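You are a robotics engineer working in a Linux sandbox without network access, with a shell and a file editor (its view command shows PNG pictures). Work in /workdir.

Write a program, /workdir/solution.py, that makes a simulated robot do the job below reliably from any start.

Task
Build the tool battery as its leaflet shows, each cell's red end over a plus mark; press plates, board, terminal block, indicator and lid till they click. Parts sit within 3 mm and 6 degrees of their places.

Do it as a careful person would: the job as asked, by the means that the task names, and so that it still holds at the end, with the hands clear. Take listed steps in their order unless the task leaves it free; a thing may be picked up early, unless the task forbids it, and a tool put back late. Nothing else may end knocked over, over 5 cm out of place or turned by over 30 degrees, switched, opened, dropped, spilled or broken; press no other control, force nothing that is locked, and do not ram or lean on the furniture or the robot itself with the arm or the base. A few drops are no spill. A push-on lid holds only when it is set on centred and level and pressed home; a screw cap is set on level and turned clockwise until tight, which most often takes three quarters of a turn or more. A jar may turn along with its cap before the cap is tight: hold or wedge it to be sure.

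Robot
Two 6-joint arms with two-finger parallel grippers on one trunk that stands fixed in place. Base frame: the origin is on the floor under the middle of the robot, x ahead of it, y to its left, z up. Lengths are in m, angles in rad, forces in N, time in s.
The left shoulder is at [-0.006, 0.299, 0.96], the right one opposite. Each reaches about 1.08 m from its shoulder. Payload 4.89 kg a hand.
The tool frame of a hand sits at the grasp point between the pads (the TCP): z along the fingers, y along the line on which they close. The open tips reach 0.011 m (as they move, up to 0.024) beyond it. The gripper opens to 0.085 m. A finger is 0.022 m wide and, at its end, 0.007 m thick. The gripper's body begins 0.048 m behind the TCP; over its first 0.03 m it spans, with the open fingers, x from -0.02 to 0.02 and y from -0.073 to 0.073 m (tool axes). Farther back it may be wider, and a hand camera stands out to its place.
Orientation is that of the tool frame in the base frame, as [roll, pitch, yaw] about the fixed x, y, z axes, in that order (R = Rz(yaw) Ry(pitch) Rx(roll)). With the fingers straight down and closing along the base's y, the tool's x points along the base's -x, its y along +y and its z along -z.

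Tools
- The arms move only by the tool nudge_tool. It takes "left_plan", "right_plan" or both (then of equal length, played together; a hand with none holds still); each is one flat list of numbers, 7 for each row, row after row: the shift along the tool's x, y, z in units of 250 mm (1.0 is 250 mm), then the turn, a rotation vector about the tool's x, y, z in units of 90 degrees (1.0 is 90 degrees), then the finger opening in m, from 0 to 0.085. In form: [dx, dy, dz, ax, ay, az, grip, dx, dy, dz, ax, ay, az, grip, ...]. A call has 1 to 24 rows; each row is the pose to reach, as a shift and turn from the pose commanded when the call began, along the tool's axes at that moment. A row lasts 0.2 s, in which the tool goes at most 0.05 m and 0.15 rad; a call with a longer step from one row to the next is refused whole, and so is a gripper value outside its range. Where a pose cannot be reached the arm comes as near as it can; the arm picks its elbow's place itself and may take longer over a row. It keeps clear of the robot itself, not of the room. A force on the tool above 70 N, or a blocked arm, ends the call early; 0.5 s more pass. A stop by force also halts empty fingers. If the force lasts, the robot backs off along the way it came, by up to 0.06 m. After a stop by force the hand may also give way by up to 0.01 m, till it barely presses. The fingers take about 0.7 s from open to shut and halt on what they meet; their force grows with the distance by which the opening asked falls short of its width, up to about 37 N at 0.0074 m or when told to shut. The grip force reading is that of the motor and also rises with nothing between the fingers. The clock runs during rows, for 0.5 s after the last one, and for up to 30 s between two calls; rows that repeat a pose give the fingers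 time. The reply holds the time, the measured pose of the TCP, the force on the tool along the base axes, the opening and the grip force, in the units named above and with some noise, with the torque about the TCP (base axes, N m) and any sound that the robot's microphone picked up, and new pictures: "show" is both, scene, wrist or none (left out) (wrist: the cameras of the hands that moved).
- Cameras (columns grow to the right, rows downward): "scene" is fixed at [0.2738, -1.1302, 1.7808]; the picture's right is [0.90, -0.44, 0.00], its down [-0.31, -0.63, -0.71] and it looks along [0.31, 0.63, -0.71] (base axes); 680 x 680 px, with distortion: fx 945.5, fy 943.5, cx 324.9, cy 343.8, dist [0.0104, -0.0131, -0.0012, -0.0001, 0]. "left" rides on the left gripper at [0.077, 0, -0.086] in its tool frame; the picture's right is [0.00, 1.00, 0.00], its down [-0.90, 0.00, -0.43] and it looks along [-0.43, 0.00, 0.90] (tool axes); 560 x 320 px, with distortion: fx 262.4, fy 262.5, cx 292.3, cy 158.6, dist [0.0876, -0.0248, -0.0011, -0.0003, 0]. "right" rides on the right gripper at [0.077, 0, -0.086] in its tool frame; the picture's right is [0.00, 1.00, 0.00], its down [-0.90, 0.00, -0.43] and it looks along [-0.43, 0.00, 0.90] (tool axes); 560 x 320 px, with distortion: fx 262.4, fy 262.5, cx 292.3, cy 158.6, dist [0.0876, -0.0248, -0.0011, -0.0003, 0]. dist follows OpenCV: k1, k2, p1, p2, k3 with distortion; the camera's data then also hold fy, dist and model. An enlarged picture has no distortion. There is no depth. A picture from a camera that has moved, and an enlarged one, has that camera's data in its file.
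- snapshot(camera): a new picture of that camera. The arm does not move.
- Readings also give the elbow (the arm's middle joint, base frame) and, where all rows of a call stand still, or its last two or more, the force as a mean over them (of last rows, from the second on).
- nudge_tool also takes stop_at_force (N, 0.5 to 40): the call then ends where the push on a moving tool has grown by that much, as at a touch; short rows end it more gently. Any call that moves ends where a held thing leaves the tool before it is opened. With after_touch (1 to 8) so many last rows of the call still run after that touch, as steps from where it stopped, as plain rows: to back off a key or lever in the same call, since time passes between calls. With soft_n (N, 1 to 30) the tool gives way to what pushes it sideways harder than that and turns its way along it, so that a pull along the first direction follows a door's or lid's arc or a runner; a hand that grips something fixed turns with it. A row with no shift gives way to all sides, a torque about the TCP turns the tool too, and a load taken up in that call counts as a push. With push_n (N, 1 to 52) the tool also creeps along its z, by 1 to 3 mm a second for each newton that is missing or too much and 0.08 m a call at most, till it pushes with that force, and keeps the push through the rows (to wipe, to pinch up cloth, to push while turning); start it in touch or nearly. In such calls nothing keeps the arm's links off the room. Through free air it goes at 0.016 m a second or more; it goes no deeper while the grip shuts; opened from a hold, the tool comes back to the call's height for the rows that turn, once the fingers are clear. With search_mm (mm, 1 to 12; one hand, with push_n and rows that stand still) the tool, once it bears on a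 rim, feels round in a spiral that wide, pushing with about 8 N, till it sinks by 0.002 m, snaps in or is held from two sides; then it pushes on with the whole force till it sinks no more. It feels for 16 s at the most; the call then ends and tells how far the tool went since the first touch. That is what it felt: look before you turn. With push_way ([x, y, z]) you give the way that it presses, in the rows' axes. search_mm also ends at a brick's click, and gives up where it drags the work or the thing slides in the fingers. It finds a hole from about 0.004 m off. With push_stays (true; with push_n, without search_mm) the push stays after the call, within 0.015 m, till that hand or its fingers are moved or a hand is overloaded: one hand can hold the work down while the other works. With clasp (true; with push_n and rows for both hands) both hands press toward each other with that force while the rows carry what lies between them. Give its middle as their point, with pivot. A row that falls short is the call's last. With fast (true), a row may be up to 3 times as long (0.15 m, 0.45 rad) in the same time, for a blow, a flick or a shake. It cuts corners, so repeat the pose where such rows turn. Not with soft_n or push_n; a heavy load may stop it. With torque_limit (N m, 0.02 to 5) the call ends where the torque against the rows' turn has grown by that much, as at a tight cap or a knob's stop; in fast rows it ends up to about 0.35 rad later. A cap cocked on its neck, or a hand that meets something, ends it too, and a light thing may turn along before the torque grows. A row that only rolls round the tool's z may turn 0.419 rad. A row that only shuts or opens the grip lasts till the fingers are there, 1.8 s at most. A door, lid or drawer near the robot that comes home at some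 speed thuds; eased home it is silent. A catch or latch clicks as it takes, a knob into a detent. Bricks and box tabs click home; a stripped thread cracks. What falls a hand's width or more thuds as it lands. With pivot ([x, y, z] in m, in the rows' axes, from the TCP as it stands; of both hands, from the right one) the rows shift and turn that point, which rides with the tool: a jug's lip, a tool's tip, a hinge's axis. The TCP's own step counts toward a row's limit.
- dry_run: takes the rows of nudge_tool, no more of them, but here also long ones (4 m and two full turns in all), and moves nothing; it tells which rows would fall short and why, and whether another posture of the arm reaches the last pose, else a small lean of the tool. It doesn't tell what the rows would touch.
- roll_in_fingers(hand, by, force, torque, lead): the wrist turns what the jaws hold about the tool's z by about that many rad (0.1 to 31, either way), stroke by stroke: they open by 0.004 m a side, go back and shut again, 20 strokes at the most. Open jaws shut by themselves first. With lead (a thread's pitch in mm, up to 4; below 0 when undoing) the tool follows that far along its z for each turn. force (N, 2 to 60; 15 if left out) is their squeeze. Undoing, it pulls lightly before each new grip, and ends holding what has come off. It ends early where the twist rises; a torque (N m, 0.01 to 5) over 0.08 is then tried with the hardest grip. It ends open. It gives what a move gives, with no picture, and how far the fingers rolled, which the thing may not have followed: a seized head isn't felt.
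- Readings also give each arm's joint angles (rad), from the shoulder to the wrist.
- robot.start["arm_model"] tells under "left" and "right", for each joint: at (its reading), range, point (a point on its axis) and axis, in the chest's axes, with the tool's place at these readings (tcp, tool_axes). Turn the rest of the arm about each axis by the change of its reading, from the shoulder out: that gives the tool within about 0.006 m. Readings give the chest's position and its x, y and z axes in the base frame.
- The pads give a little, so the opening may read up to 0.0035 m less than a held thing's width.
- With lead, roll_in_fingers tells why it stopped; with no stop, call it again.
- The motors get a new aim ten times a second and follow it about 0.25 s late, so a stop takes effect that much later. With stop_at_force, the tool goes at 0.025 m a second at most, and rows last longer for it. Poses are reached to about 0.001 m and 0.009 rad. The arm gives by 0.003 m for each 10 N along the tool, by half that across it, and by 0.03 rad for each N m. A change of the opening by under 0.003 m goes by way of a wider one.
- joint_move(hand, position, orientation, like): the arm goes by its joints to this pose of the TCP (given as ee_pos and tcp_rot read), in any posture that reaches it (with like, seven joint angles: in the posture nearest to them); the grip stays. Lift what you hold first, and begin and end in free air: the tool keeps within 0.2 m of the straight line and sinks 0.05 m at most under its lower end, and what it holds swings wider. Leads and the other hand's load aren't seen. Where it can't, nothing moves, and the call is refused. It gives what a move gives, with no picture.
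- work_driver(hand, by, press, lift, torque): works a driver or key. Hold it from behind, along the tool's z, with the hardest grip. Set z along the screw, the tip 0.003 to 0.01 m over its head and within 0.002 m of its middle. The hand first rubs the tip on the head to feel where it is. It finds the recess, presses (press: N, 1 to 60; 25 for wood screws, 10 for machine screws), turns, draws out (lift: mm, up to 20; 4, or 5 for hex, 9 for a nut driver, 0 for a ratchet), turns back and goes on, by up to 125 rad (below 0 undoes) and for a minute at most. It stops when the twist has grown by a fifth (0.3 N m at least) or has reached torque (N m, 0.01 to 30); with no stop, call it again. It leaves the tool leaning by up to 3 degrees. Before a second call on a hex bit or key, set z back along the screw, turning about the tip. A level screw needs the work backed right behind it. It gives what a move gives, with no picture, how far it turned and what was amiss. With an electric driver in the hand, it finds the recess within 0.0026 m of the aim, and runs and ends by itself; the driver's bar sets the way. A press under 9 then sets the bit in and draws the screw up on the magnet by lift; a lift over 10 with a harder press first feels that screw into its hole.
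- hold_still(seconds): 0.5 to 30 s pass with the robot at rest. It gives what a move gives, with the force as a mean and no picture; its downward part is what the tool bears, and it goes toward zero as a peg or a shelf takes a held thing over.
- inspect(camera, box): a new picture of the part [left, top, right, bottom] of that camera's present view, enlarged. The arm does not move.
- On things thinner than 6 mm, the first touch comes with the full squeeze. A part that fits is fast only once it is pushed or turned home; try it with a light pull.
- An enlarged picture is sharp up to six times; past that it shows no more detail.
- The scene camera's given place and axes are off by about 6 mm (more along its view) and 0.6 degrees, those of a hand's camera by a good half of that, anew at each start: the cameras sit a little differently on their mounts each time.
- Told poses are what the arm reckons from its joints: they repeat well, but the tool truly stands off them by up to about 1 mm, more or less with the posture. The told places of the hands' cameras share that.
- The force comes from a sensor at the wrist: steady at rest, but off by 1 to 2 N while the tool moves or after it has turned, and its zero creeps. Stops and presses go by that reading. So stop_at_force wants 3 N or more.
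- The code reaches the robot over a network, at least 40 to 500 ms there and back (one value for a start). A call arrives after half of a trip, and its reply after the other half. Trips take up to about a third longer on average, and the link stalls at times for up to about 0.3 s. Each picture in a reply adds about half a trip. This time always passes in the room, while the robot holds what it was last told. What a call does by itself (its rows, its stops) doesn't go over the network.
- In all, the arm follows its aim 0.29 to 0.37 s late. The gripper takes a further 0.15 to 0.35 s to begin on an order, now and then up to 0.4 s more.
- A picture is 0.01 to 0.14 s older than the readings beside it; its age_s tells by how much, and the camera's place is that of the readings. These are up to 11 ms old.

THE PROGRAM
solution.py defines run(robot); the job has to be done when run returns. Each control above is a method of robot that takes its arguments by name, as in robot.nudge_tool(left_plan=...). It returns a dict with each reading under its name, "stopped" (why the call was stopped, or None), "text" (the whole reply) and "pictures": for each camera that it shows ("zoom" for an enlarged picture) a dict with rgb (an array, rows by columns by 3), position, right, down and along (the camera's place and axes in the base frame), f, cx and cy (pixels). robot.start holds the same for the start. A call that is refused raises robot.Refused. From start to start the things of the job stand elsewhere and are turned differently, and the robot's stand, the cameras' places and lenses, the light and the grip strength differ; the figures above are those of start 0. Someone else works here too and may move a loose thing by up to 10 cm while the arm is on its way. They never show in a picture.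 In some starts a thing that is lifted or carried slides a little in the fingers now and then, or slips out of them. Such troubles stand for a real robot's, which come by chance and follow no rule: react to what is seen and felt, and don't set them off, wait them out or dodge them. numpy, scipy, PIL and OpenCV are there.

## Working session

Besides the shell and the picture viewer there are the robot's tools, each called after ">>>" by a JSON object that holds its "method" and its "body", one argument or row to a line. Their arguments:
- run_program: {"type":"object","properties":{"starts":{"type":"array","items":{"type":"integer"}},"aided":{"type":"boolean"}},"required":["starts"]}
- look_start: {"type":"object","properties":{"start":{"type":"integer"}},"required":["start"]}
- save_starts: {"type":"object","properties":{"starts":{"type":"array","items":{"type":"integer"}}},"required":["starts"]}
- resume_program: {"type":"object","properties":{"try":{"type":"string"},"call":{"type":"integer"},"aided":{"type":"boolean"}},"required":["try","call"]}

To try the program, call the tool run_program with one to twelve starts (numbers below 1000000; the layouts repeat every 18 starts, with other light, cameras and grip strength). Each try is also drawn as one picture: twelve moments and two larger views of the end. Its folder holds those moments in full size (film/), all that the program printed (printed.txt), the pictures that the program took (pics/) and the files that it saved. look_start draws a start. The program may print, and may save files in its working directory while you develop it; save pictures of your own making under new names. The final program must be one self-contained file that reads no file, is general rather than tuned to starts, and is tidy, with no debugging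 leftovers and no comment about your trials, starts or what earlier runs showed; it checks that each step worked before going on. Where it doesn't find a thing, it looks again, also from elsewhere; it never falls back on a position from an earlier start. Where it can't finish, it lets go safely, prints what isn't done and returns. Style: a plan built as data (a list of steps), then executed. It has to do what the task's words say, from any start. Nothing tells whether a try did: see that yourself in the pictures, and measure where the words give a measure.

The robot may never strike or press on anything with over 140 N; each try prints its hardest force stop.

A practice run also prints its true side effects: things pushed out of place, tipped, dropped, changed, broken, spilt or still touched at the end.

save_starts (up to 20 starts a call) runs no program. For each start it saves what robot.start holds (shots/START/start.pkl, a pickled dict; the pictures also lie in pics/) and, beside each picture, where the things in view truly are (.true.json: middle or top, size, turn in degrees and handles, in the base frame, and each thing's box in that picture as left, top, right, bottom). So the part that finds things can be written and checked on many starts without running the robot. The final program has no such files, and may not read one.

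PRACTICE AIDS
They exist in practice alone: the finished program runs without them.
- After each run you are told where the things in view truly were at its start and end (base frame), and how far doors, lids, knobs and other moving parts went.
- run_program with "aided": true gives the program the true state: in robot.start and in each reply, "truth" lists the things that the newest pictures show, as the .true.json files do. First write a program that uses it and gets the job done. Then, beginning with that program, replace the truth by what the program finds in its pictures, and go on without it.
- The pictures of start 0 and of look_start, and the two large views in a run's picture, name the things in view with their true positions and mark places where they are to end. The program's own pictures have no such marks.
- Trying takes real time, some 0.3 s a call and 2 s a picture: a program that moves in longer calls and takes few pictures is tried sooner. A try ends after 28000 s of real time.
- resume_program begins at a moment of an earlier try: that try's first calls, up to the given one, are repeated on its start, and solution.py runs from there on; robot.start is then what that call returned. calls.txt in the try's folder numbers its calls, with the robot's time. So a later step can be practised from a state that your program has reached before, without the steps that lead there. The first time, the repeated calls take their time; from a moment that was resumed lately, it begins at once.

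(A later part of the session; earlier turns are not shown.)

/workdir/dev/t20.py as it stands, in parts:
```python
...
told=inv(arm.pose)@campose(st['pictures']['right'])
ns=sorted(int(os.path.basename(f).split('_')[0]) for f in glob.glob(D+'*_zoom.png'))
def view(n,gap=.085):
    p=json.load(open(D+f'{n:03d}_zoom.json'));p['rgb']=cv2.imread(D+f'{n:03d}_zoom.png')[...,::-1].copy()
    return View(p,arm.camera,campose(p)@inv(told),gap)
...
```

>>> {"method": "run_program", "body": {
  "starts": [150,151,152,153,154,155,156,157,158,159,160,161]
}}

```text
start 150: the program ran to its end; ended at 991 s after 431 calls; force stops 0; side effects: none; picture: runs/035_start150/film.png
truly, at the start (base frame, m): black pack shell middle [0.866, -0.278, 0.751], turned -97.0 degrees; teal cell middle [0.713, 0.009, 0.755], turned -93.0 degrees; teal cell middle [0.711, -0.027, 0.755], turned -93.0 degrees; teal cell middle [0.71, -0.063, 0.755], turned -93.0 degrees; teal cell middle [0.708, -0.099, 0.755], turned -93.0 degrees; teal cell middle [0.706, -0.135, 0.755], turned -93.0 degrees; teal cell middle [0.729, -0.399, 0.755], turned -105.0 degrees; teal cell middle [0.72, -0.434, 0.755], turned -105.0 degrees; teal cell middle [0.71, -0.469, 0.755], turned -105.0 degrees; teal cell middle [0.701, -0.504, 0.755], turned -105.0 degrees; teal cell middle [0.691, -0.538, 0.755], turned -105.0 degrees; ribbed cell spacer middle [0.925, 0.02, 0.748], turned 17.0 degrees; black cell cover middle [0.874, -0.435, 0.749], turned 101.0 degrees; orange release catch middle [0.964, -0.375, 0.752], turned -5.0 degrees; red contact plate middle [0.86, -0.143, 0.765], turned -62.0 degrees; blue contact plate middle [0.896, -0.124, 0.765], turned -62.0 degrees
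truly, at the end (base frame, m): black pack shell middle [0.866, -0.277, 0.751], turned -97.0 degrees; teal cell middle [0.861, -0.322, 0.774], turned -97.0 degrees; teal cell middle [0.864, -0.3, 0.774], turned 83.0 degrees; teal cell middle [0.869, -0.256, 0.774], turned 83.0 degrees; teal cell middle [0.864, -0.3, 0.753], turned 83.0 degrees; teal cell middle [0.869, -0.256, 0.753], turned 83.0 degrees; teal cell middle [0.871, -0.233, 0.753], turned -97.0 degrees; teal cell middle [0.866, -0.277, 0.753], turned -97.0 degrees; ribbed cell spacer middle [0.866, -0.278, 0.765], turned -97.0 degrees; black cell cover middle [0.867, -0.277, 0.787], turned -97.0 degrees; orange release catch middle [0.862, -0.322, 0.799], turned 83.0 degrees; red contact plate middle [0.831, -0.273, 0.764], turned -97.0 degrees; blue contact plate middle [0.902, -0.282, 0.764], turned -97.0 degrees; blue balance board middle [0.868, -0.27, 0.794], turned -97.0 degrees; green terminal block middle [0.865, -0.292, 0.802], turned -97.0 degrees; white charge indicator middle [0.871, -0.244, 0.799], turned -96.0 degrees
spacer: the fingers did not get the spacer
The battery is built.

start 151: the program ran to its end; ended at 1354 s after 527 calls; force stops 0; side effects: none; picture: runs/035_start151/film.png
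truly, at the start (base frame, m): black pack shell middle [0.768, -0.198, 0.751], turned -93.0 degrees; teal cell middle [0.675, 0.085, 0.755], turned -88.0 degrees; teal cell middle [0.676, 0.049, 0.755], turned -88.0 degrees; teal cell middle [0.678, 0.013, 0.755], turned -88.0 degrees; teal cell middle [0.679, -0.023, 0.755], turned -88.0 degrees; teal cell middle [0.68, -0.059, 0.755], turned -88.0 degrees; teal cell middle [0.661, -0.412, 0.755], turned -84.0 degrees; teal cell middle [0.665, -0.448, 0.755], turned -84.0 degrees; teal cell middle [0.668, -0.484, 0.755], turned -84.0 degrees; teal cell middle [0.672, -0.519, 0.755], turned -84.0 degrees; teal cell middle [0.676, -0.555, 0.755], turned -84.0 degrees; ribbed cell spacer middle [0.912, -0.074, 0.748], turned 76.0 degrees; black cell cover middle [0.845, -0.49, 0.749], turned -60.0 degrees; orange release catch middle [0.615, -0.131, 0.752], turned 143.0 degrees; red contact plate middle [0.757, -0.025, 0.765], turned -89.0 degrees; blue contact plate middle [0.797, -0.024, 0.765], turned -89.0 degrees
truly, at the end (base frame, m): black pack shell middle [0.762, -0.198, 0.751], turned -93.0 degrees; teal cell middle [0.763, -0.175, 0.774], turned 87.0 degrees; teal cell middle [0.76, -0.242, 0.753], turned -93.0 degrees; teal cell middle [0.763, -0.198, 0.753], turned -93.0 degrees; teal cell middle [0.764, -0.176, 0.753], turned 86.0 degrees; teal cell middle [0.766, -0.154, 0.753], turned -93.0 degrees; teal cell middle [0.761, -0.22, 0.753], turned 87.0 degrees; teal cell middle [0.765, -0.153, 0.774], turned -93.0 degrees; ribbed cell spacer middle [0.762, -0.197, 0.765], turned 87.0 degrees; black cell cover middle [0.763, -0.197, 0.787], turned -93.0 degrees; orange release catch middle [0.76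, -0.242, 0.799], turned 87.0 degrees; red contact plate middle [0.727, -0.196, 0.764], turned -93.0 degrees; blue contact plate middle [0.798, -0.2, 0.764], turned -93.0 degrees; blue balance board middle [0.763, -0.19, 0.794], turned -93.0 degrees; green terminal block middle [0.762, -0.212, 0.802], turned -93.0 degrees; white charge indicator middle [0.765, -0.164, 0.799], turned -93.0 degrees
spacer: the fingers did not get the spacer
spacer: the spacer is not in its seat
upper cell 4: the held thing left the tool
lid: the held thing left the tool
The battery is built.

start 152: the program ran to its end; ended at 1016 s after 433 calls; force stops 0; side effects: none; picture: runs/035_start152/film.png
truly, at the start (base frame, m): black pack shell middle [0.763, -0.214, 0.751], turned 52.0 degrees; teal cell middle [0.669, 0.037, 0.755], turned -90.0 degrees; teal cell middle [0.669, 0.001, 0.755], turned -90.0 degrees; teal cell middle [0.669, -0.035, 0.755], turned -90.0 degrees; teal cell middle [0.669, -0.071, 0.755], turned -90.0 degrees; teal cell middle [0.669, -0.107, 0.755], turned -90.0 degrees; teal cell middle [0.646, -0.393, 0.755], turned -83.0 degrees; teal cell middle [0.65, -0.429, 0.755], turned -83.0 degrees; teal cell middle [0.655, -0.464, 0.755], turned -83.0 degrees; teal cell middle [0.659, -0.5, 0.755], turned -83.0 degrees; teal cell middle [0.663, -0.536, 0.755], turned -83.0 degrees; ribbed cell spacer middle [0.927, 0.071, 0.748], turned 12.0 degrees; black cell cover middle [0.771, -0.539, 0.749], turned -78.0 degrees; orange release catch middle [0.772, -0.361, 0.752], turned -90.0 degrees; red contact plate middle [0.749, 0.055, 0.765], turned -96.0 degrees; blue contact plate middle [0.789, 0.051, 0.765], turned -96.0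 degrees
truly, at the end (base frame, m): black pack shell middle [0.763, -0.215, 0.751], turned 52.0 degrees; teal cell middle [0.748, -0.233, 0.774], turned -128.0 degrees; teal cell middle [0.79, -0.18, 0.753], turned 52.0 degrees; teal cell middle [0.763, -0.215, 0.753], turned 52.0 degrees; teal cell middle [0.749, -0.233, 0.753], turned -128.0 degrees; teal cell middle [0.736, -0.25, 0.753], turned 52.0 degrees; ribbed cell spacer middle [0.762, -0.215, 0.765], turned 52.0 degrees; black cell cover middle [0.763, -0.215, 0.787], turned 52.0 degrees; orange release catch middle [0.79, -0.18, 0.799], turned -128.0 degrees; red contact plate middle [0.79, -0.237, 0.764], turned 51.0 degrees; blue contact plate middle [0.735, -0.193, 0.764], turned 52.0 degrees; blue balance board middle [0.758, -0.221, 0.794], turned 52.0 degrees; green terminal block middle [0.772, -0.204, 0.802], turned 52.0 degrees; white charge indicator middle [0.742, -0.241, 0.799], turned -128.0 degrees; grey pack lid middle [0.763, -0.215, 0.79], turned 52.0 degrees; cell rest middle [0.654, -0.464, 0.745], turned -83.0 degrees
cover: the held thing left the tool
The battery is built.

start 153: the program ran to its end; ended at 897 s after 405 calls; force stops 0; side effects: none; picture: runs/035_start153/film.png
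truly, at the start (base frame, m): black pack shell middle [0.81, -0.32, 0.751], turned -28.0 degrees; teal cell middle [0.645, -0.014, 0.755], turned -93.0 degrees; teal cell middle [0.643, -0.05, 0.755], turned -93.0 degrees; teal cell middle [0.641, -0.086, 0.755], turned -93.0 degrees; teal cell middle [0.639, -0.122, 0.755], turned -93.0 degrees; teal cell middle [0.637, -0.158, 0.755], turned -93.0 degrees; teal cell middle [0.665, -0.433, 0.755], turned -90.0 degrees; teal cell middle [0.665, -0.469, 0.755], turned -90.0 degrees; teal cell middle [0.665, -0.505, 0.755], turned -90.0 degrees; teal cell middle [0.665, -0.541, 0.755], turned -90.0 degrees; teal cell middle [0.665, -0.577, 0.755], turned -90.0 degrees; ribbed cell spacer middle [1.043, -0.018, 0.748], turned 28.0 degrees; black cell cover middle [0.771, -0.468, 0.749], turned -84.0 degrees; orange release catch middle [0.914, -0.322, 0.752], turned 69.0 degrees; red contact plate middle [0.731, -0.036, 0.765], turned -94.0 degrees; blue contact plate middle [0.771, -0.038, 0.765], turned -94.0 degrees
truly, at the end (base frame, m): black pack shell middle [0.81, -0.32, 0.751], turned -28.0 degrees; teal cell middle [0.848, -0.34, 0.774], turned -27.0 degrees; teal cell middle [0.829, -0.33, 0.774], turned 152.0 degrees; teal cell middle [0.789, -0.309, 0.774], turned 152.0 degrees; teal cell middle [0.848, -0.341, 0.753], turned -28.0 degrees; teal cell middle [0.829, -0.33, 0.753], turned 152.0 degrees; teal cell middle [0.77, -0.3, 0.753], turned -28.0 degrees; teal cell middle [0.79, -0.31, 0.753], turned 152.0 degrees; ribbed cell spacer middle [0.809, -0.32, 0.765], turned 152.0 degrees; black cell cover middle [0.809, -0.319, 0.787], turned -28.0 degrees; orange release catch middle [0.849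, -0.34, 0.799], turned 152.0 degrees; red contact plate middle [0.793, -0.351, 0.764], turned -28.0 degrees; blue contact plate middle [0.826, -0.289, 0.764], turned -28.0 degrees; blue balance board middle [0.803, -0.316, 0.794], turned -28.0 degrees; green terminal block middle [0.822, -0.326, 0.802], turned 153.0 degrees; white charge indicator middle [0.78, -0.304, 0.799], turned -27.0 degrees
The battery is built.

start 154: the program ran to its end; ended at 887 s after 392 calls; force stops 0; side effects: none; picture: runs/035_start154/film.png
truly, at the start (base frame, m): black pack shell middle [0.888, -0.271, 0.751], turned 174.0 degrees; teal cell middle [0.698, 0.013, 0.755], turned -93.0 degrees; teal cell middle [0.696, -0.023, 0.755], turned -93.0 degrees; teal cell middle [0.694, -0.059, 0.755], turned -93.0 degrees; teal cell middle [0.692, -0.095, 0.755], turned -93.0 degrees; teal cell middle [0.691, -0.131, 0.755], turned -93.0 degrees; teal cell middle [0.707, -0.42, 0.755], turned -89.0 degrees; teal cell middle [0.708, -0.456, 0.755], turned -89.0 degrees; teal cell middle [0.708, -0.492, 0.755], turned -89.0 degrees; teal cell middle [0.709, -0.528, 0.755], turned -89.0 degrees; teal cell middle [0.709, -0.564, 0.755], turned -89.0 degrees; ribbed cell spacer middle [0.968, -0.073, 0.748], turned -85.0 degrees; black cell cover middle [0.842, -0.613, 0.749], turned 139.0 degrees; orange release catch middle [0.665, -0.258, 0.752], turned -167.0 degrees; red contact plate middle [0.81, -0.07, 0.765], turned -100.0 degrees; blue contact plate middle [0.85, -0.077, 0.765], turned -100.0 degrees
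truly, at the end (base frame, m): black pack shell middle [0.889, -0.271, 0.751], turned 174.0 degrees; teal cell middle [0.868, -0.27, 0.774], turned -6.0 degrees; teal cell middle [0.89, -0.272, 0.774], turned 174.0 degrees; teal cell middle [0.934, -0.277, 0.774], turned 174.0 degrees; teal cell middle [0.868, -0.269, 0.753], turned -6.0 degrees; teal cell middle [0.911, -0.273, 0.753], turned -6.0 degrees; teal cell middle [0.933, -0.277, 0.753], turned 174.0 degrees; teal cell middle [0.889, -0.272, 0.753], turned 174.0 degrees; ribbed cell spacer middle [0.89, -0.271, 0.765], turned -6.0 degrees; black cell cover middle [0.89, -0.271, 0.787], turned 174.0 degrees; orange release catch middle [0.846, -0.267, 0.799], turned -6.0 degrees; red contact plate middle [0.893, -0.236, 0.764], turned 174.0 degrees; blue contact plate middle [0.886, -0.307, 0.764], turned 174.0 degrees; blue balance board middle [0.897, -0.272, 0.794], turned 174.0 degrees; green terminal block middle [0.875, -0.27, 0.802], turned 174.0 degrees; white charge indicator middle [0.923, -0.275, 0.799], turned 174.0 degrees
The battery is built.

start 155: the program ran to its end; ended at 857 s after 434 calls; force stops 0; side effects: none; picture: runs/035_start155/film.png
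truly, at the start (base frame, m): black pack shell middle [0.858, -0.352, 0.751], turned 108.0 degrees; teal cell middle [0.655, 0.002, 0.755], turned -82.0 degrees; teal cell middle [0.661, -0.033, 0.755], turned -82.0 degrees; teal cell middle [0.666, -0.069, 0.755], turned -82.0 degrees; teal cell middle [0.671, -0.104, 0.755], turned -82.0 degrees; teal cell middle [0.677, -0.14, 0.755], turned -82.0 degrees; teal cell middle [0.668, -0.457, 0.755], turned -88.0 degrees; teal cell middle [0.669, -0.493, 0.755], turned -88.0 degrees; teal cell middle [0.67, -0.529, 0.755], turned -88.0 degrees; teal cell middle [0.671, -0.565, 0.755], turned -88.0 degrees; teal cell middle [0.673, -0.601, 0.755], turned -88.0 degrees; ribbed cell spacer middle [0.928, -0.036, 0.748], turned 149.0 degrees; black cell cover middle [0.808, -0.577, 0.749], turned 102.0 degrees; orange release catch middle [0.754, -0.449, 0.752], turned 14.0 degrees; red contact plate middle [0.769, -0.085, 0.765], turned -103.0 degrees; blue contact plate middle [0.808, -0.094, 0.765], turned -103.0 degrees
truly, at the end (base frame, m): black pack shell middle [0.859, -0.353, 0.751], turned 108.0 degrees; teal cell middle [0.846, -0.311, 0.774], turned 107.0 degrees; teal cell middle [0.853, -0.333, 0.774], turned -73.0 degrees; teal cell middle [0.86, -0.354, 0.774], turned 107.0 degrees; teal cell middle [0.865, -0.375, 0.774], turned -72.0 degrees; teal cell middle [0.853, -0.332, 0.753], turned -72.0 degrees; ribbed cell spacer middle [0.859, -0.353, 0.765], turned 107.0 degrees; black cell cover middle [0.86, -0.353, 0.787], turned 107.0 degrees; orange release catch middle [0.846, -0.311, 0.799], turned 107.0 degrees; red contact plate middle [0.893, -0.342, 0.764], turned 108.0 degrees; blue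 contact plate middle [0.825, -0.363, 0.764], turned 107.0 degrees; blue balance board middle [0.862, -0.36, 0.794], turned 107.0 degrees; green terminal block middle [0.855, -0.339, 0.802], turned 106.0 degrees; white charge indicator middle [0.869, -0.385, 0.799], turned -73.0 degrees; grey pack lid middle [0.859, -0.353, 0.79], turned 107.0 degrees; cell rest middle [0.67, -0.529, 0.745], turned -88.0 degrees
cover: the fingers did not get the cover
The battery is built.

start 156: the program ran to its end; ended at 829 s after 406 calls; force stops 0; side effects: none; picture: runs/035_start156/film.png
truly, at the start (base frame, m): black pack shell middle [0.862, -0.194, 0.751], turned 85.0 degrees; teal cell middle [0.644, 0.078, 0.755], turned -92.0 degrees; teal cell middle [0.643, 0.042, 0.755], turned -92.0 degrees; teal cell middle [0.641, 0.006, 0.755], turned -92.0 degrees; teal cell middle [0.64, -0.03, 0.755], turned -92.0 degrees; teal cell middle [0.638, -0.066, 0.755], turned -92.0 degrees; teal cell middle [0.694, -0.303, 0.755], turned -73.0 degrees; teal cell middle [0.704, -0.338, 0.755], turned -73.0 degrees; teal cell middle [0.714, -0.372, 0.755], turned -73.0 degrees; teal cell middle [0.724, -0.407, 0.755], turned -73.0 degrees; teal cell middle [0.735, -0.441, 0.755], turned -73.0 degrees; ribbed cell spacer middle [0.949, 0.061, 0.748], turned -29.0 degrees; black cell cover middle [0.734, -0.608, 0.749], turned -1.0 degrees; orange release catch middle [0.902, -0.07, 0.752], turned 71.0 degrees; red contact plate middle [0.749, -0.042, 0.765], turned -71.0 degrees; blue contact plate middle [0.787, -0.029, 0.765], turned -71.0 degrees
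truly, at the end (base frame, m): black pack shell middle [0.863, -0.195, 0.751], turned 85.0 degrees; teal cell middle [0.867, -0.152, 0.774], turned 85.0 degrees; teal cell middle [0.864, -0.174, 0.774], turned -95.0 degrees; teal cell middle [0.863, -0.195, 0.774], turned 85.0 degrees; teal cell middle [0.859, -0.24, 0.774], turned 85.0 degrees; teal cell middle [0.867, -0.151, 0.753], turned 85.0 degrees; teal cell middle [0.859, -0.239, 0.753], turned 85.0 degrees; teal cell middle [0.861, -0.217, 0.753], turned -95.0 degrees; teal cell middle [0.863, -0.195, 0.753], turned 85.0 degrees; teal cell middle [0.865, -0.173, 0.753], turned -95.0 degrees; teal cell middle [0.861, -0.217, 0.774], turned -95.0 degrees; ribbed cell spacer middle [0.862, -0.195, 0.765], turned -95.0 degrees; black cell cover middle [0.863, -0.196, 0.787], turned 85.0 degrees; orange release catch middle [0.867, -0.151, 0.799], turned 84.0 degrees; red contact plate middle [0.898, -0.198, 0.764], turned 85.0 degrees; blue contact plate middle [0.828, -0.192, 0.764], turned 85.0 degrees
The battery is built.

start 157: the program ran to its end; ended at 1017 s after 467 calls; force stops 0; side effects: none; picture: runs/035_start157/film.png
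truly, at the start (base frame, m): black pack shell middle [0.913, -0.233, 0.751], turned 2.0 degrees; teal cell middle [0.782, 0.026, 0.755], turned -99.0 degrees; teal cell middle [0.777, -0.01, 0.755], turned -99.0 degrees; teal cell middle [0.771, -0.045, 0.755], turned -99.0 degrees; teal cell middle [0.766, -0.081, 0.755], turned -99.0 degrees; teal cell middle [0.76, -0.116, 0.755], turned -99.0 degrees; teal cell middle [0.789, -0.433, 0.755], turned -68.0 degrees; teal cell middle [0.803, -0.467, 0.755], turned -68.0 degrees; teal cell middle [0.817, -0.5, 0.755], turned -68.0 degrees; teal cell middle [0.83, -0.533, 0.755], turned -68.0 degrees; teal cell middle [0.844, -0.567, 0.755], turned -68.0 degrees; ribbed cell spacer middle [1.012, -0.014, 0.748], turned 79.0 degrees; black cell cover middle [0.966, -0.362, 0.749], turned 85.0 degrees; orange release catch middle [1.016, -0.257, 0.752], turned 64.0 degrees; red contact plate middle [0.877, -0.073, 0.765], turned -89.0 degrees; blue contact plate middle [0.917, -0.072, 0.765], turned -89.0 degrees
truly, at the end (base frame, m): black pack shell middle [0.913, -0.234, 0.751], turned 2.0 degrees; teal cell middle [0.911, -0.233, 0.774], turned -178.0 degrees; teal cell middle [0.868, -0.236, 0.774], turned 2.0 degrees; teal cell middle [0.934, -0.233, 0.753], turned -178.0 degrees; teal cell middle [0.89, -0.234, 0.753], turned -178.0 degrees; teal cell middle [0.868, -0.236, 0.753], turned 2.0 degrees; teal cell middle [0.912, -0.234, 0.753], turned 2.0 degrees; teal cell middle [0.956, -0.233, 0.753], turned 2.0 degrees; ribbed cell spacer middle [0.912, -0.235, 0.765], turned -178.0 degrees; black cell cover middle [0.912, -0.234, 0.787], turned 1.0 degrees; orange release catch middle [0.957, -0.233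, 0.799], turned -178.0 degrees; red contact plate middle [0.914, -0.269, 0.764], turned 2.0 degrees; blue contact plate middle [0.911, -0.199, 0.764], turned 2.0 degrees; blue balance board middle [0.905, -0.234, 0.794], turned 1.0 degrees; green terminal block middle [0.927, -0.234, 0.802], turned -179.0 degrees; white charge indicator middle [0.879, -0.235, 0.799], turned 1.0 degrees
red plate: the held thing left the tool
upper cell 3: the held thing left the tool
The battery is built.

start 158: the program ran to its end; ended at 832 s after 418 calls; force stops 0; side effects: none; picture: runs/035_start158/film.png
truly, at the start (base frame, m): black pack shell middle [0.814, -0.323, 0.751], turned -37.0 degrees; teal cell middle [0.639, 0.088, 0.755], turned -91.0 degrees; teal cell middle [0.639, 0.052, 0.755], turned -91.0 degrees; teal cell middle [0.638, 0.016, 0.755], turned -91.0 degrees; teal cell middle [0.638, -0.02, 0.755], turned -91.0 degrees; teal cell middle [0.637, -0.056, 0.755], turned -91.0 degrees; teal cell middle [0.685, -0.39, 0.755], turned -91.0 degrees; teal cell middle [0.684, -0.426, 0.755], turned -91.0 degrees; teal cell middle [0.684, -0.462, 0.755], turned -91.0 degrees; teal cell middle [0.683, -0.498, 0.755], turned -91.0 degrees; teal cell middle [0.683, -0.534, 0.755], turned -91.0 degrees; ribbed cell spacer middle [0.929, -0.016, 0.748], turned -52.0 degrees; black cell cover middle [0.79, -0.472, 0.749], turned -89.0 degrees; orange release catch middle [0.606, -0.377, 0.752], turned 21.0 degrees; red contact plate middle [0.765, 0.028, 0.765], turned -118.0 degrees; blue contact plate middle [0.801, 0.009, 0.765], turned -118.0 degrees
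truly, at the end (base frame, m): black pack shell middle [0.815, -0.323, 0.751], turned -37.0 degrees; teal cell middle [0.85, -0.349, 0.774], turned -37.0 degrees; teal cell middle [0.832, -0.335, 0.774], turned 143.0 degrees; teal cell middle [0.815, -0.323, 0.774], turned -36.0 degrees; teal cell middle [0.797, -0.31, 0.774], turned 144.0 degrees; teal cell middle [0.779, -0.296, 0.774], turned -36.0 degrees; teal cell middle [0.78, -0.296, 0.753], turned -36.0 degrees; ribbed cell spacer middle [0.815, -0.322, 0.765], turned -36.0 degrees; black cell cover middle [0.815, -0.322, 0.787], turned -37.0 degrees; orange release catch middle [0.851, -0.349, 0.799], turned 144.0 degrees; red contact plate middle [0.794, -0.351, 0.764], turned -37.0 degrees; blue contact plate middle [0.836, -0.295, 0.764], turned -36.0 degrees; blue balance board middle [0.809, -0.318, 0.794], turned -37.0 degrees; green terminal block middle [0.827, -0.331, 0.802], turned 143.0 degrees; white charge indicator middle [0.788, -0.303, 0.799], turned 143.0 degrees; grey pack lid middle [0.815, -0.323, 0.79], turned -37.0 degrees
indicator: the held thing left the tool
The battery is built.

start 159: the program ran to its end; ended at 938 s after 421 calls; force stops 0; side effects: none; picture: runs/035_start159/film.png
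truly, at the start (base frame, m): black pack shell middle [0.854, -0.324, 0.751], turned 25.0 degrees; teal cell middle [0.647, 0.105, 0.755], turned -85.0 degrees; teal cell middle [0.65, 0.07, 0.755], turned -85.0 degrees; teal cell middle [0.654, 0.034, 0.755], turned -85.0 degrees; teal cell middle [0.657, -0.002, 0.755], turned -85.0 degrees; teal cell middle [0.66, -0.038, 0.755], turned -85.0 degrees; teal cell middle [0.639, -0.375, 0.755], turned -82.0 degrees; teal cell middle [0.644, -0.411, 0.755], turned -82.0 degrees; teal cell middle [0.649, -0.446, 0.755], turned -82.0 degrees; teal cell middle [0.653, -0.482, 0.755], turned -82.0 degrees; teal cell middle [0.658, -0.518, 0.755], turned -82.0 degrees; ribbed cell spacer middle [0.924, 0.068, 0.748], turned -21.0 degrees; black cell cover middle [0.775, -0.468, 0.749], turned -93.0 degrees; orange release catch middle [0.796, -0.577, 0.752], turned -94.0 degrees; red contact plate middle [0.782, -0.059, 0.765], turned -95.0 degrees; blue contact plate middle [0.822, -0.062, 0.765], turned -95.0 degrees
truly, at the end (base frame, m): black pack shell middle [0.853, -0.324, 0.751], turned 24.0 degrees; teal cell middle [0.892, -0.306, 0.774], turned 24.0 degrees; teal cell middle [0.873, -0.315, 0.774], turned -155.0 degrees; teal cell middle [0.853, -0.324, 0.774], turned 25.0 degrees; teal cell middle [0.832, -0.333, 0.774], turned -155.0 degrees; teal cell middle [0.813, -0.343, 0.774], turned 25.0 degrees; teal cell middle [0.813, -0.343, 0.753], turned 24.0 degrees; teal cell middle [0.833, -0.333, 0.753], turned -156.0 degrees; ribbed cell spacer middle [0.852, -0.324, 0.765], turned -155.0 degrees; black cell cover middle [0.853, -0.325, 0.787], turned 25.0 degrees; orange release catch middle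 [0.893, -0.306, 0.799], turned -155.0 degrees; red contact plate middle [0.868, -0.356, 0.764], turned 25.0 degrees; blue contact plate middle [0.839, -0.292, 0.764], turned 24.0 degrees; blue balance board middle [0.846, -0.328, 0.794], turned 25.0 degrees; green terminal block middle [0.866, -0.318, 0.802], turned 25.0 degrees; white charge indicator middle [0.823, -0.339, 0.799], turned 25.0 degrees
terminal block: the fingers did not get the terminal block
The battery is built.

start 160: the program ran to its end; ended at 827 s after 439 calls; force stops 0; side effects: none; picture: runs/035_start160/film.png
truly, at the start (base frame, m): black pack shell middle [0.799, -0.214, 0.751], turned -92.0 degrees; teal cell middle [0.675, 0.068, 0.755], turned -86.0 degrees; teal cell middle [0.678, 0.032, 0.755], turned -86.0 degrees; teal cell middle [0.68, -0.004, 0.755], turned -86.0 degrees; teal cell middle [0.683, -0.04, 0.755], turned -86.0 degrees; teal cell middle [0.686, -0.076, 0.755], turned -86.0 degrees; teal cell middle [0.659, -0.408, 0.755], turned -95.0 degrees; teal cell middle [0.656, -0.444, 0.755], turned -95.0 degrees; teal cell middle [0.652, -0.479, 0.755], turned -95.0 degrees; teal cell middle [0.649, -0.515, 0.755], turned -95.0 degrees; teal cell middle [0.646, -0.551, 0.755], turned -95.0 degrees; ribbed cell spacer middle [1.037, -0.006, 0.748], turned -11.0 degrees; black cell cover middle [0.773, -0.421, 0.749], turned -101.0 degrees; orange release catch middle [0.881, -0.204, 0.752], turned -53.0 degrees; red contact plate middle [0.839, -0.08, 0.765], turned -64.0 degrees; blue contact plate middle [0.874, -0.062, 0.765], turned -64.0 degrees
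truly, at the end (base frame, m): black pack shell middle [0.799, -0.213, 0.751], turned -93.0 degrees; teal cell middle [0.799, -0.212, 0.774], turned -93.0 degrees; teal cell middle [0.801, -0.168, 0.774], turned -93.0 degrees; teal cell middle [0.797, -0.256, 0.753], turned -93.0 degrees; teal cell middle [0.798, -0.234, 0.753], turned 87.0 degrees; teal cell middle [0.8, -0.19, 0.753], turned 87.0 degrees; ribbed cell spacer middle [0.8, -0.212, 0.765], turned -93.0 degrees; black cell cover middle [0.799, -0.212, 0.787], turned -93.0 degrees; orange release catch middle [0.797, -0.257, 0.799], turned -93.0 degrees; red contact plate middle [0.764, -0.211, 0.764], turned -93.0 degrees; blue contact plate middle [0.835, -0.214, 0.764], turned -93.0 degrees; blue balance board middle [0.8, -0.205, 0.795], turned -93.0 degrees; green terminal block middle [0.799, -0.227, 0.803], turned -94.0 degrees; white charge indicator middle [0.802, -0.179, 0.8], turned 87.0 degrees; grey pack lid middle [0.799, -0.213, 0.79], turned -93.0 degrees; cell rest middle [0.652, -0.479, 0.745], turned -95.0 degrees
The battery is built.

start 161: the program ran to its end; ended at 1188 s after 468 calls; force stops 0; side effects: none; picture: runs/035_start161/film.png
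truly, at the start (base frame, m): black pack shell middle [0.792, -0.246, 0.751], turned 26.0 degrees; teal cell middle [0.661, 0.056, 0.755], turned -86.0 degrees; teal cell middle [0.664, 0.02, 0.755], turned -86.0 degrees; teal cell middle [0.666, -0.016, 0.755], turned -86.0 degrees; teal cell middle [0.669, -0.052, 0.755], turned -86.0 degrees; teal cell middle [0.672, -0.088, 0.755], turned -86.0 degrees; teal cell middle [0.663, -0.39, 0.755], turned -91.0 degrees; teal cell middle [0.662, -0.426, 0.755], turned -91.0 degrees; teal cell middle [0.661, -0.462, 0.755], turned -91.0 degrees; teal cell middle [0.66, -0.498, 0.755], turned -91.0 degrees; teal cell middle [0.66, -0.534, 0.755], turned -91.0 degrees; ribbed cell spacer middle [0.944, 0.049, 0.748], turned 160.0 degrees; black cell cover middle [0.79, -0.466, 0.749], turned 5.0 degrees; orange release catch middle [0.908, -0.428, 0.752], turned 132.0 degrees; red contact plate middle [0.791, 0.022, 0.765], turned -100.0 degrees; blue contact plate middle [0.831, 0.015, 0.765], turned -100.0 degrees
truly, at the end (base frame, m): black pack shell middle [0.791, -0.246, 0.751], turned 26.0 degrees; teal cell middle [0.831, -0.227, 0.774], turned 26.0 degrees; teal cell middle [0.791, -0.246, 0.774], turned 26.0 degrees; teal cell middle [0.751, -0.266, 0.774], turned 26.0 degrees; teal cell middle [0.811, -0.236, 0.753], turned -154.0 degrees; teal cell middle [0.772, -0.255, 0.753], turned -154.0 degrees; teal cell middle [0.752, -0.265, 0.753], turned 26.0 degrees; teal cell middle [0.792, -0.246, 0.753], turned -154.0 degrees; teal cell middle [0.832, -0.227, 0.753], turned 26.0 degrees; ribbed cell spacer middle [0.791, -0.246, 0.765], turned 26.0 degrees; black cell cover middle [0.791, -0.247,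 0.787], turned 26.0 degrees; orange release catch middle [0.831, -0.227, 0.799], turned 26.0 degrees; red contact plate middle [0.807, -0.278, 0.764], turned 26.0 degrees; blue contact plate middle [0.776, -0.214, 0.764], turned 26.0 degrees; blue balance board middle [0.785, -0.25, 0.794], turned 26.0 degrees; green terminal block middle [0.804, -0.24, 0.802], turned -154.0 degrees
lower cell 3: the held thing left the tool
lower cell 5: the held thing left the tool
lower cell 5: the held thing left the tool
The battery is built.
```

```bash
cd /workdir && cp solution.py solution_035.py && cmp solution.py runs/035_start150/solution.py && cat > dev/layers.py <<'EOF'
import cv2, numpy as np, glob, os, sys
def tile(im,t):
    s=min(255/im.shape[1],170/im.shape[0]); im=cv2.resize(im,None,fx=s,fy=s,interpolation=cv2.INTER_AREA); im=(255*(im/255.)**.75).astype(np.uint8)
    c=np.zeros((172,258,3),np.uint8); c[:im.shape[0],:im.shape[1]]=im; cv2.putText(c,t,(3,12),0,0.42,(0,255,255),1); return c
T=[]
for s in range(150,162):
    d=f'runs/035_start{s}/pics/'; ns=sorted(int(os.path.basename(f).split('_')[0]) for f in glob.glob(d+'*_zoom.png')); five=[]
    for n in ns:
        im=cv2.imread(d+f'{n:03d}_zoom.png'); h=cv2.cvtColor(cv2.GaussianBlur(im,(0,0),1),cv2.COLOR_BGR2HSV)
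        m=((h[...,0]>70)&(h[...,0]<98)&(h[...,1]>85)&(h[...,2]>60)).astype(np.uint8); m=cv2.erode(m,np.ones((3,3)))
        a=cv2.connectedComponentsWithStats(m)[2][1:,4]; a=a[a>.006*m.size]
        five.append((n,m.mean(),len(a),a.min()/a.max() if len(a) else 0))
    c=[f for f in five if f[2]==5 and f[3]>.55 and f[1]>.06 and f[0]>150]
    groups=[]
    for f in c:
        if groups and f[0]-groups[-1][-1][0]<15: groups[-1].append(f)
        else: groups.append([f])
    pick=[g[-1][0] for g in groups]; print(s,pick)
    pick=([pick[0],pick[-1]] if pick else [ns[0]]*2)+[ns[-1]]
    T+=[tile(cv2.imread(d+f'{n:03d}_zoom.png'),f'{s}:{n}') for n in pick]
cv2.imwrite('pics/layers.png',np.vstack([np.hstack(T[k:k+6]) for k in range(0,len(T),6)]))
EOF
python3 dev/layers.py | tr '\n' ';'
```

```text
150 [204, 368];151 [204, 428];152 [204, 332, 370];153 [202, 339];154 [199, 314];155 [204, 325, 360];156 [206, 339];157 [222, 383];158 [197, 323];159 [202, 320];160 [202, 343];161 [282, 397];
```

View /workdir/pics/layers.png

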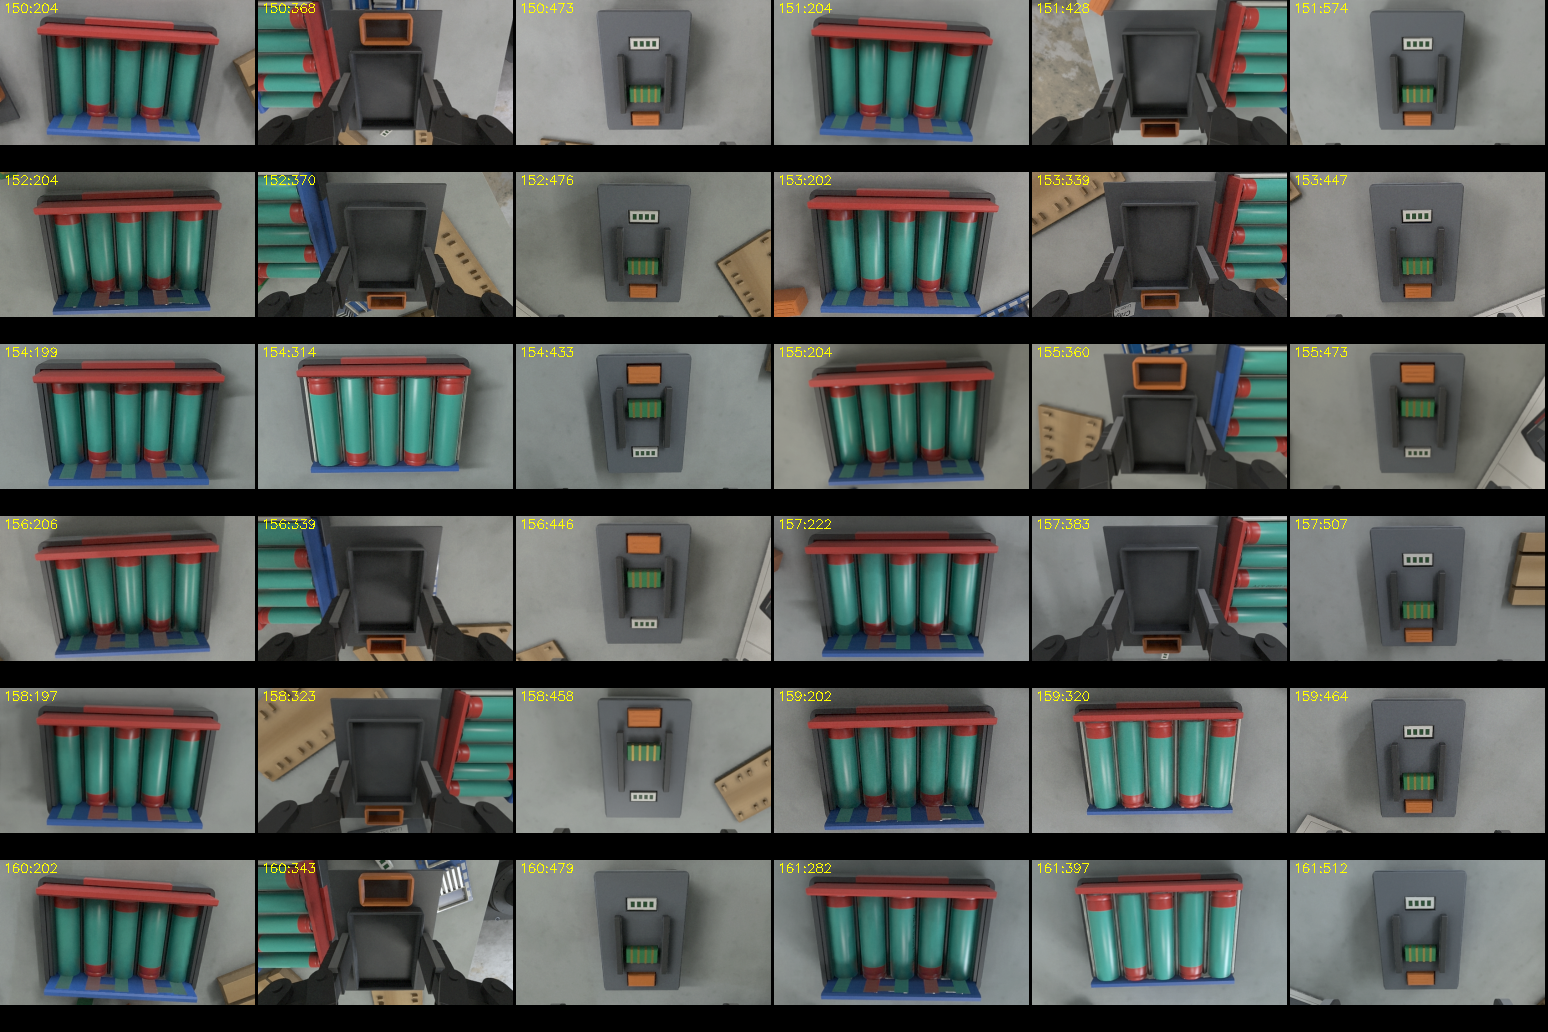

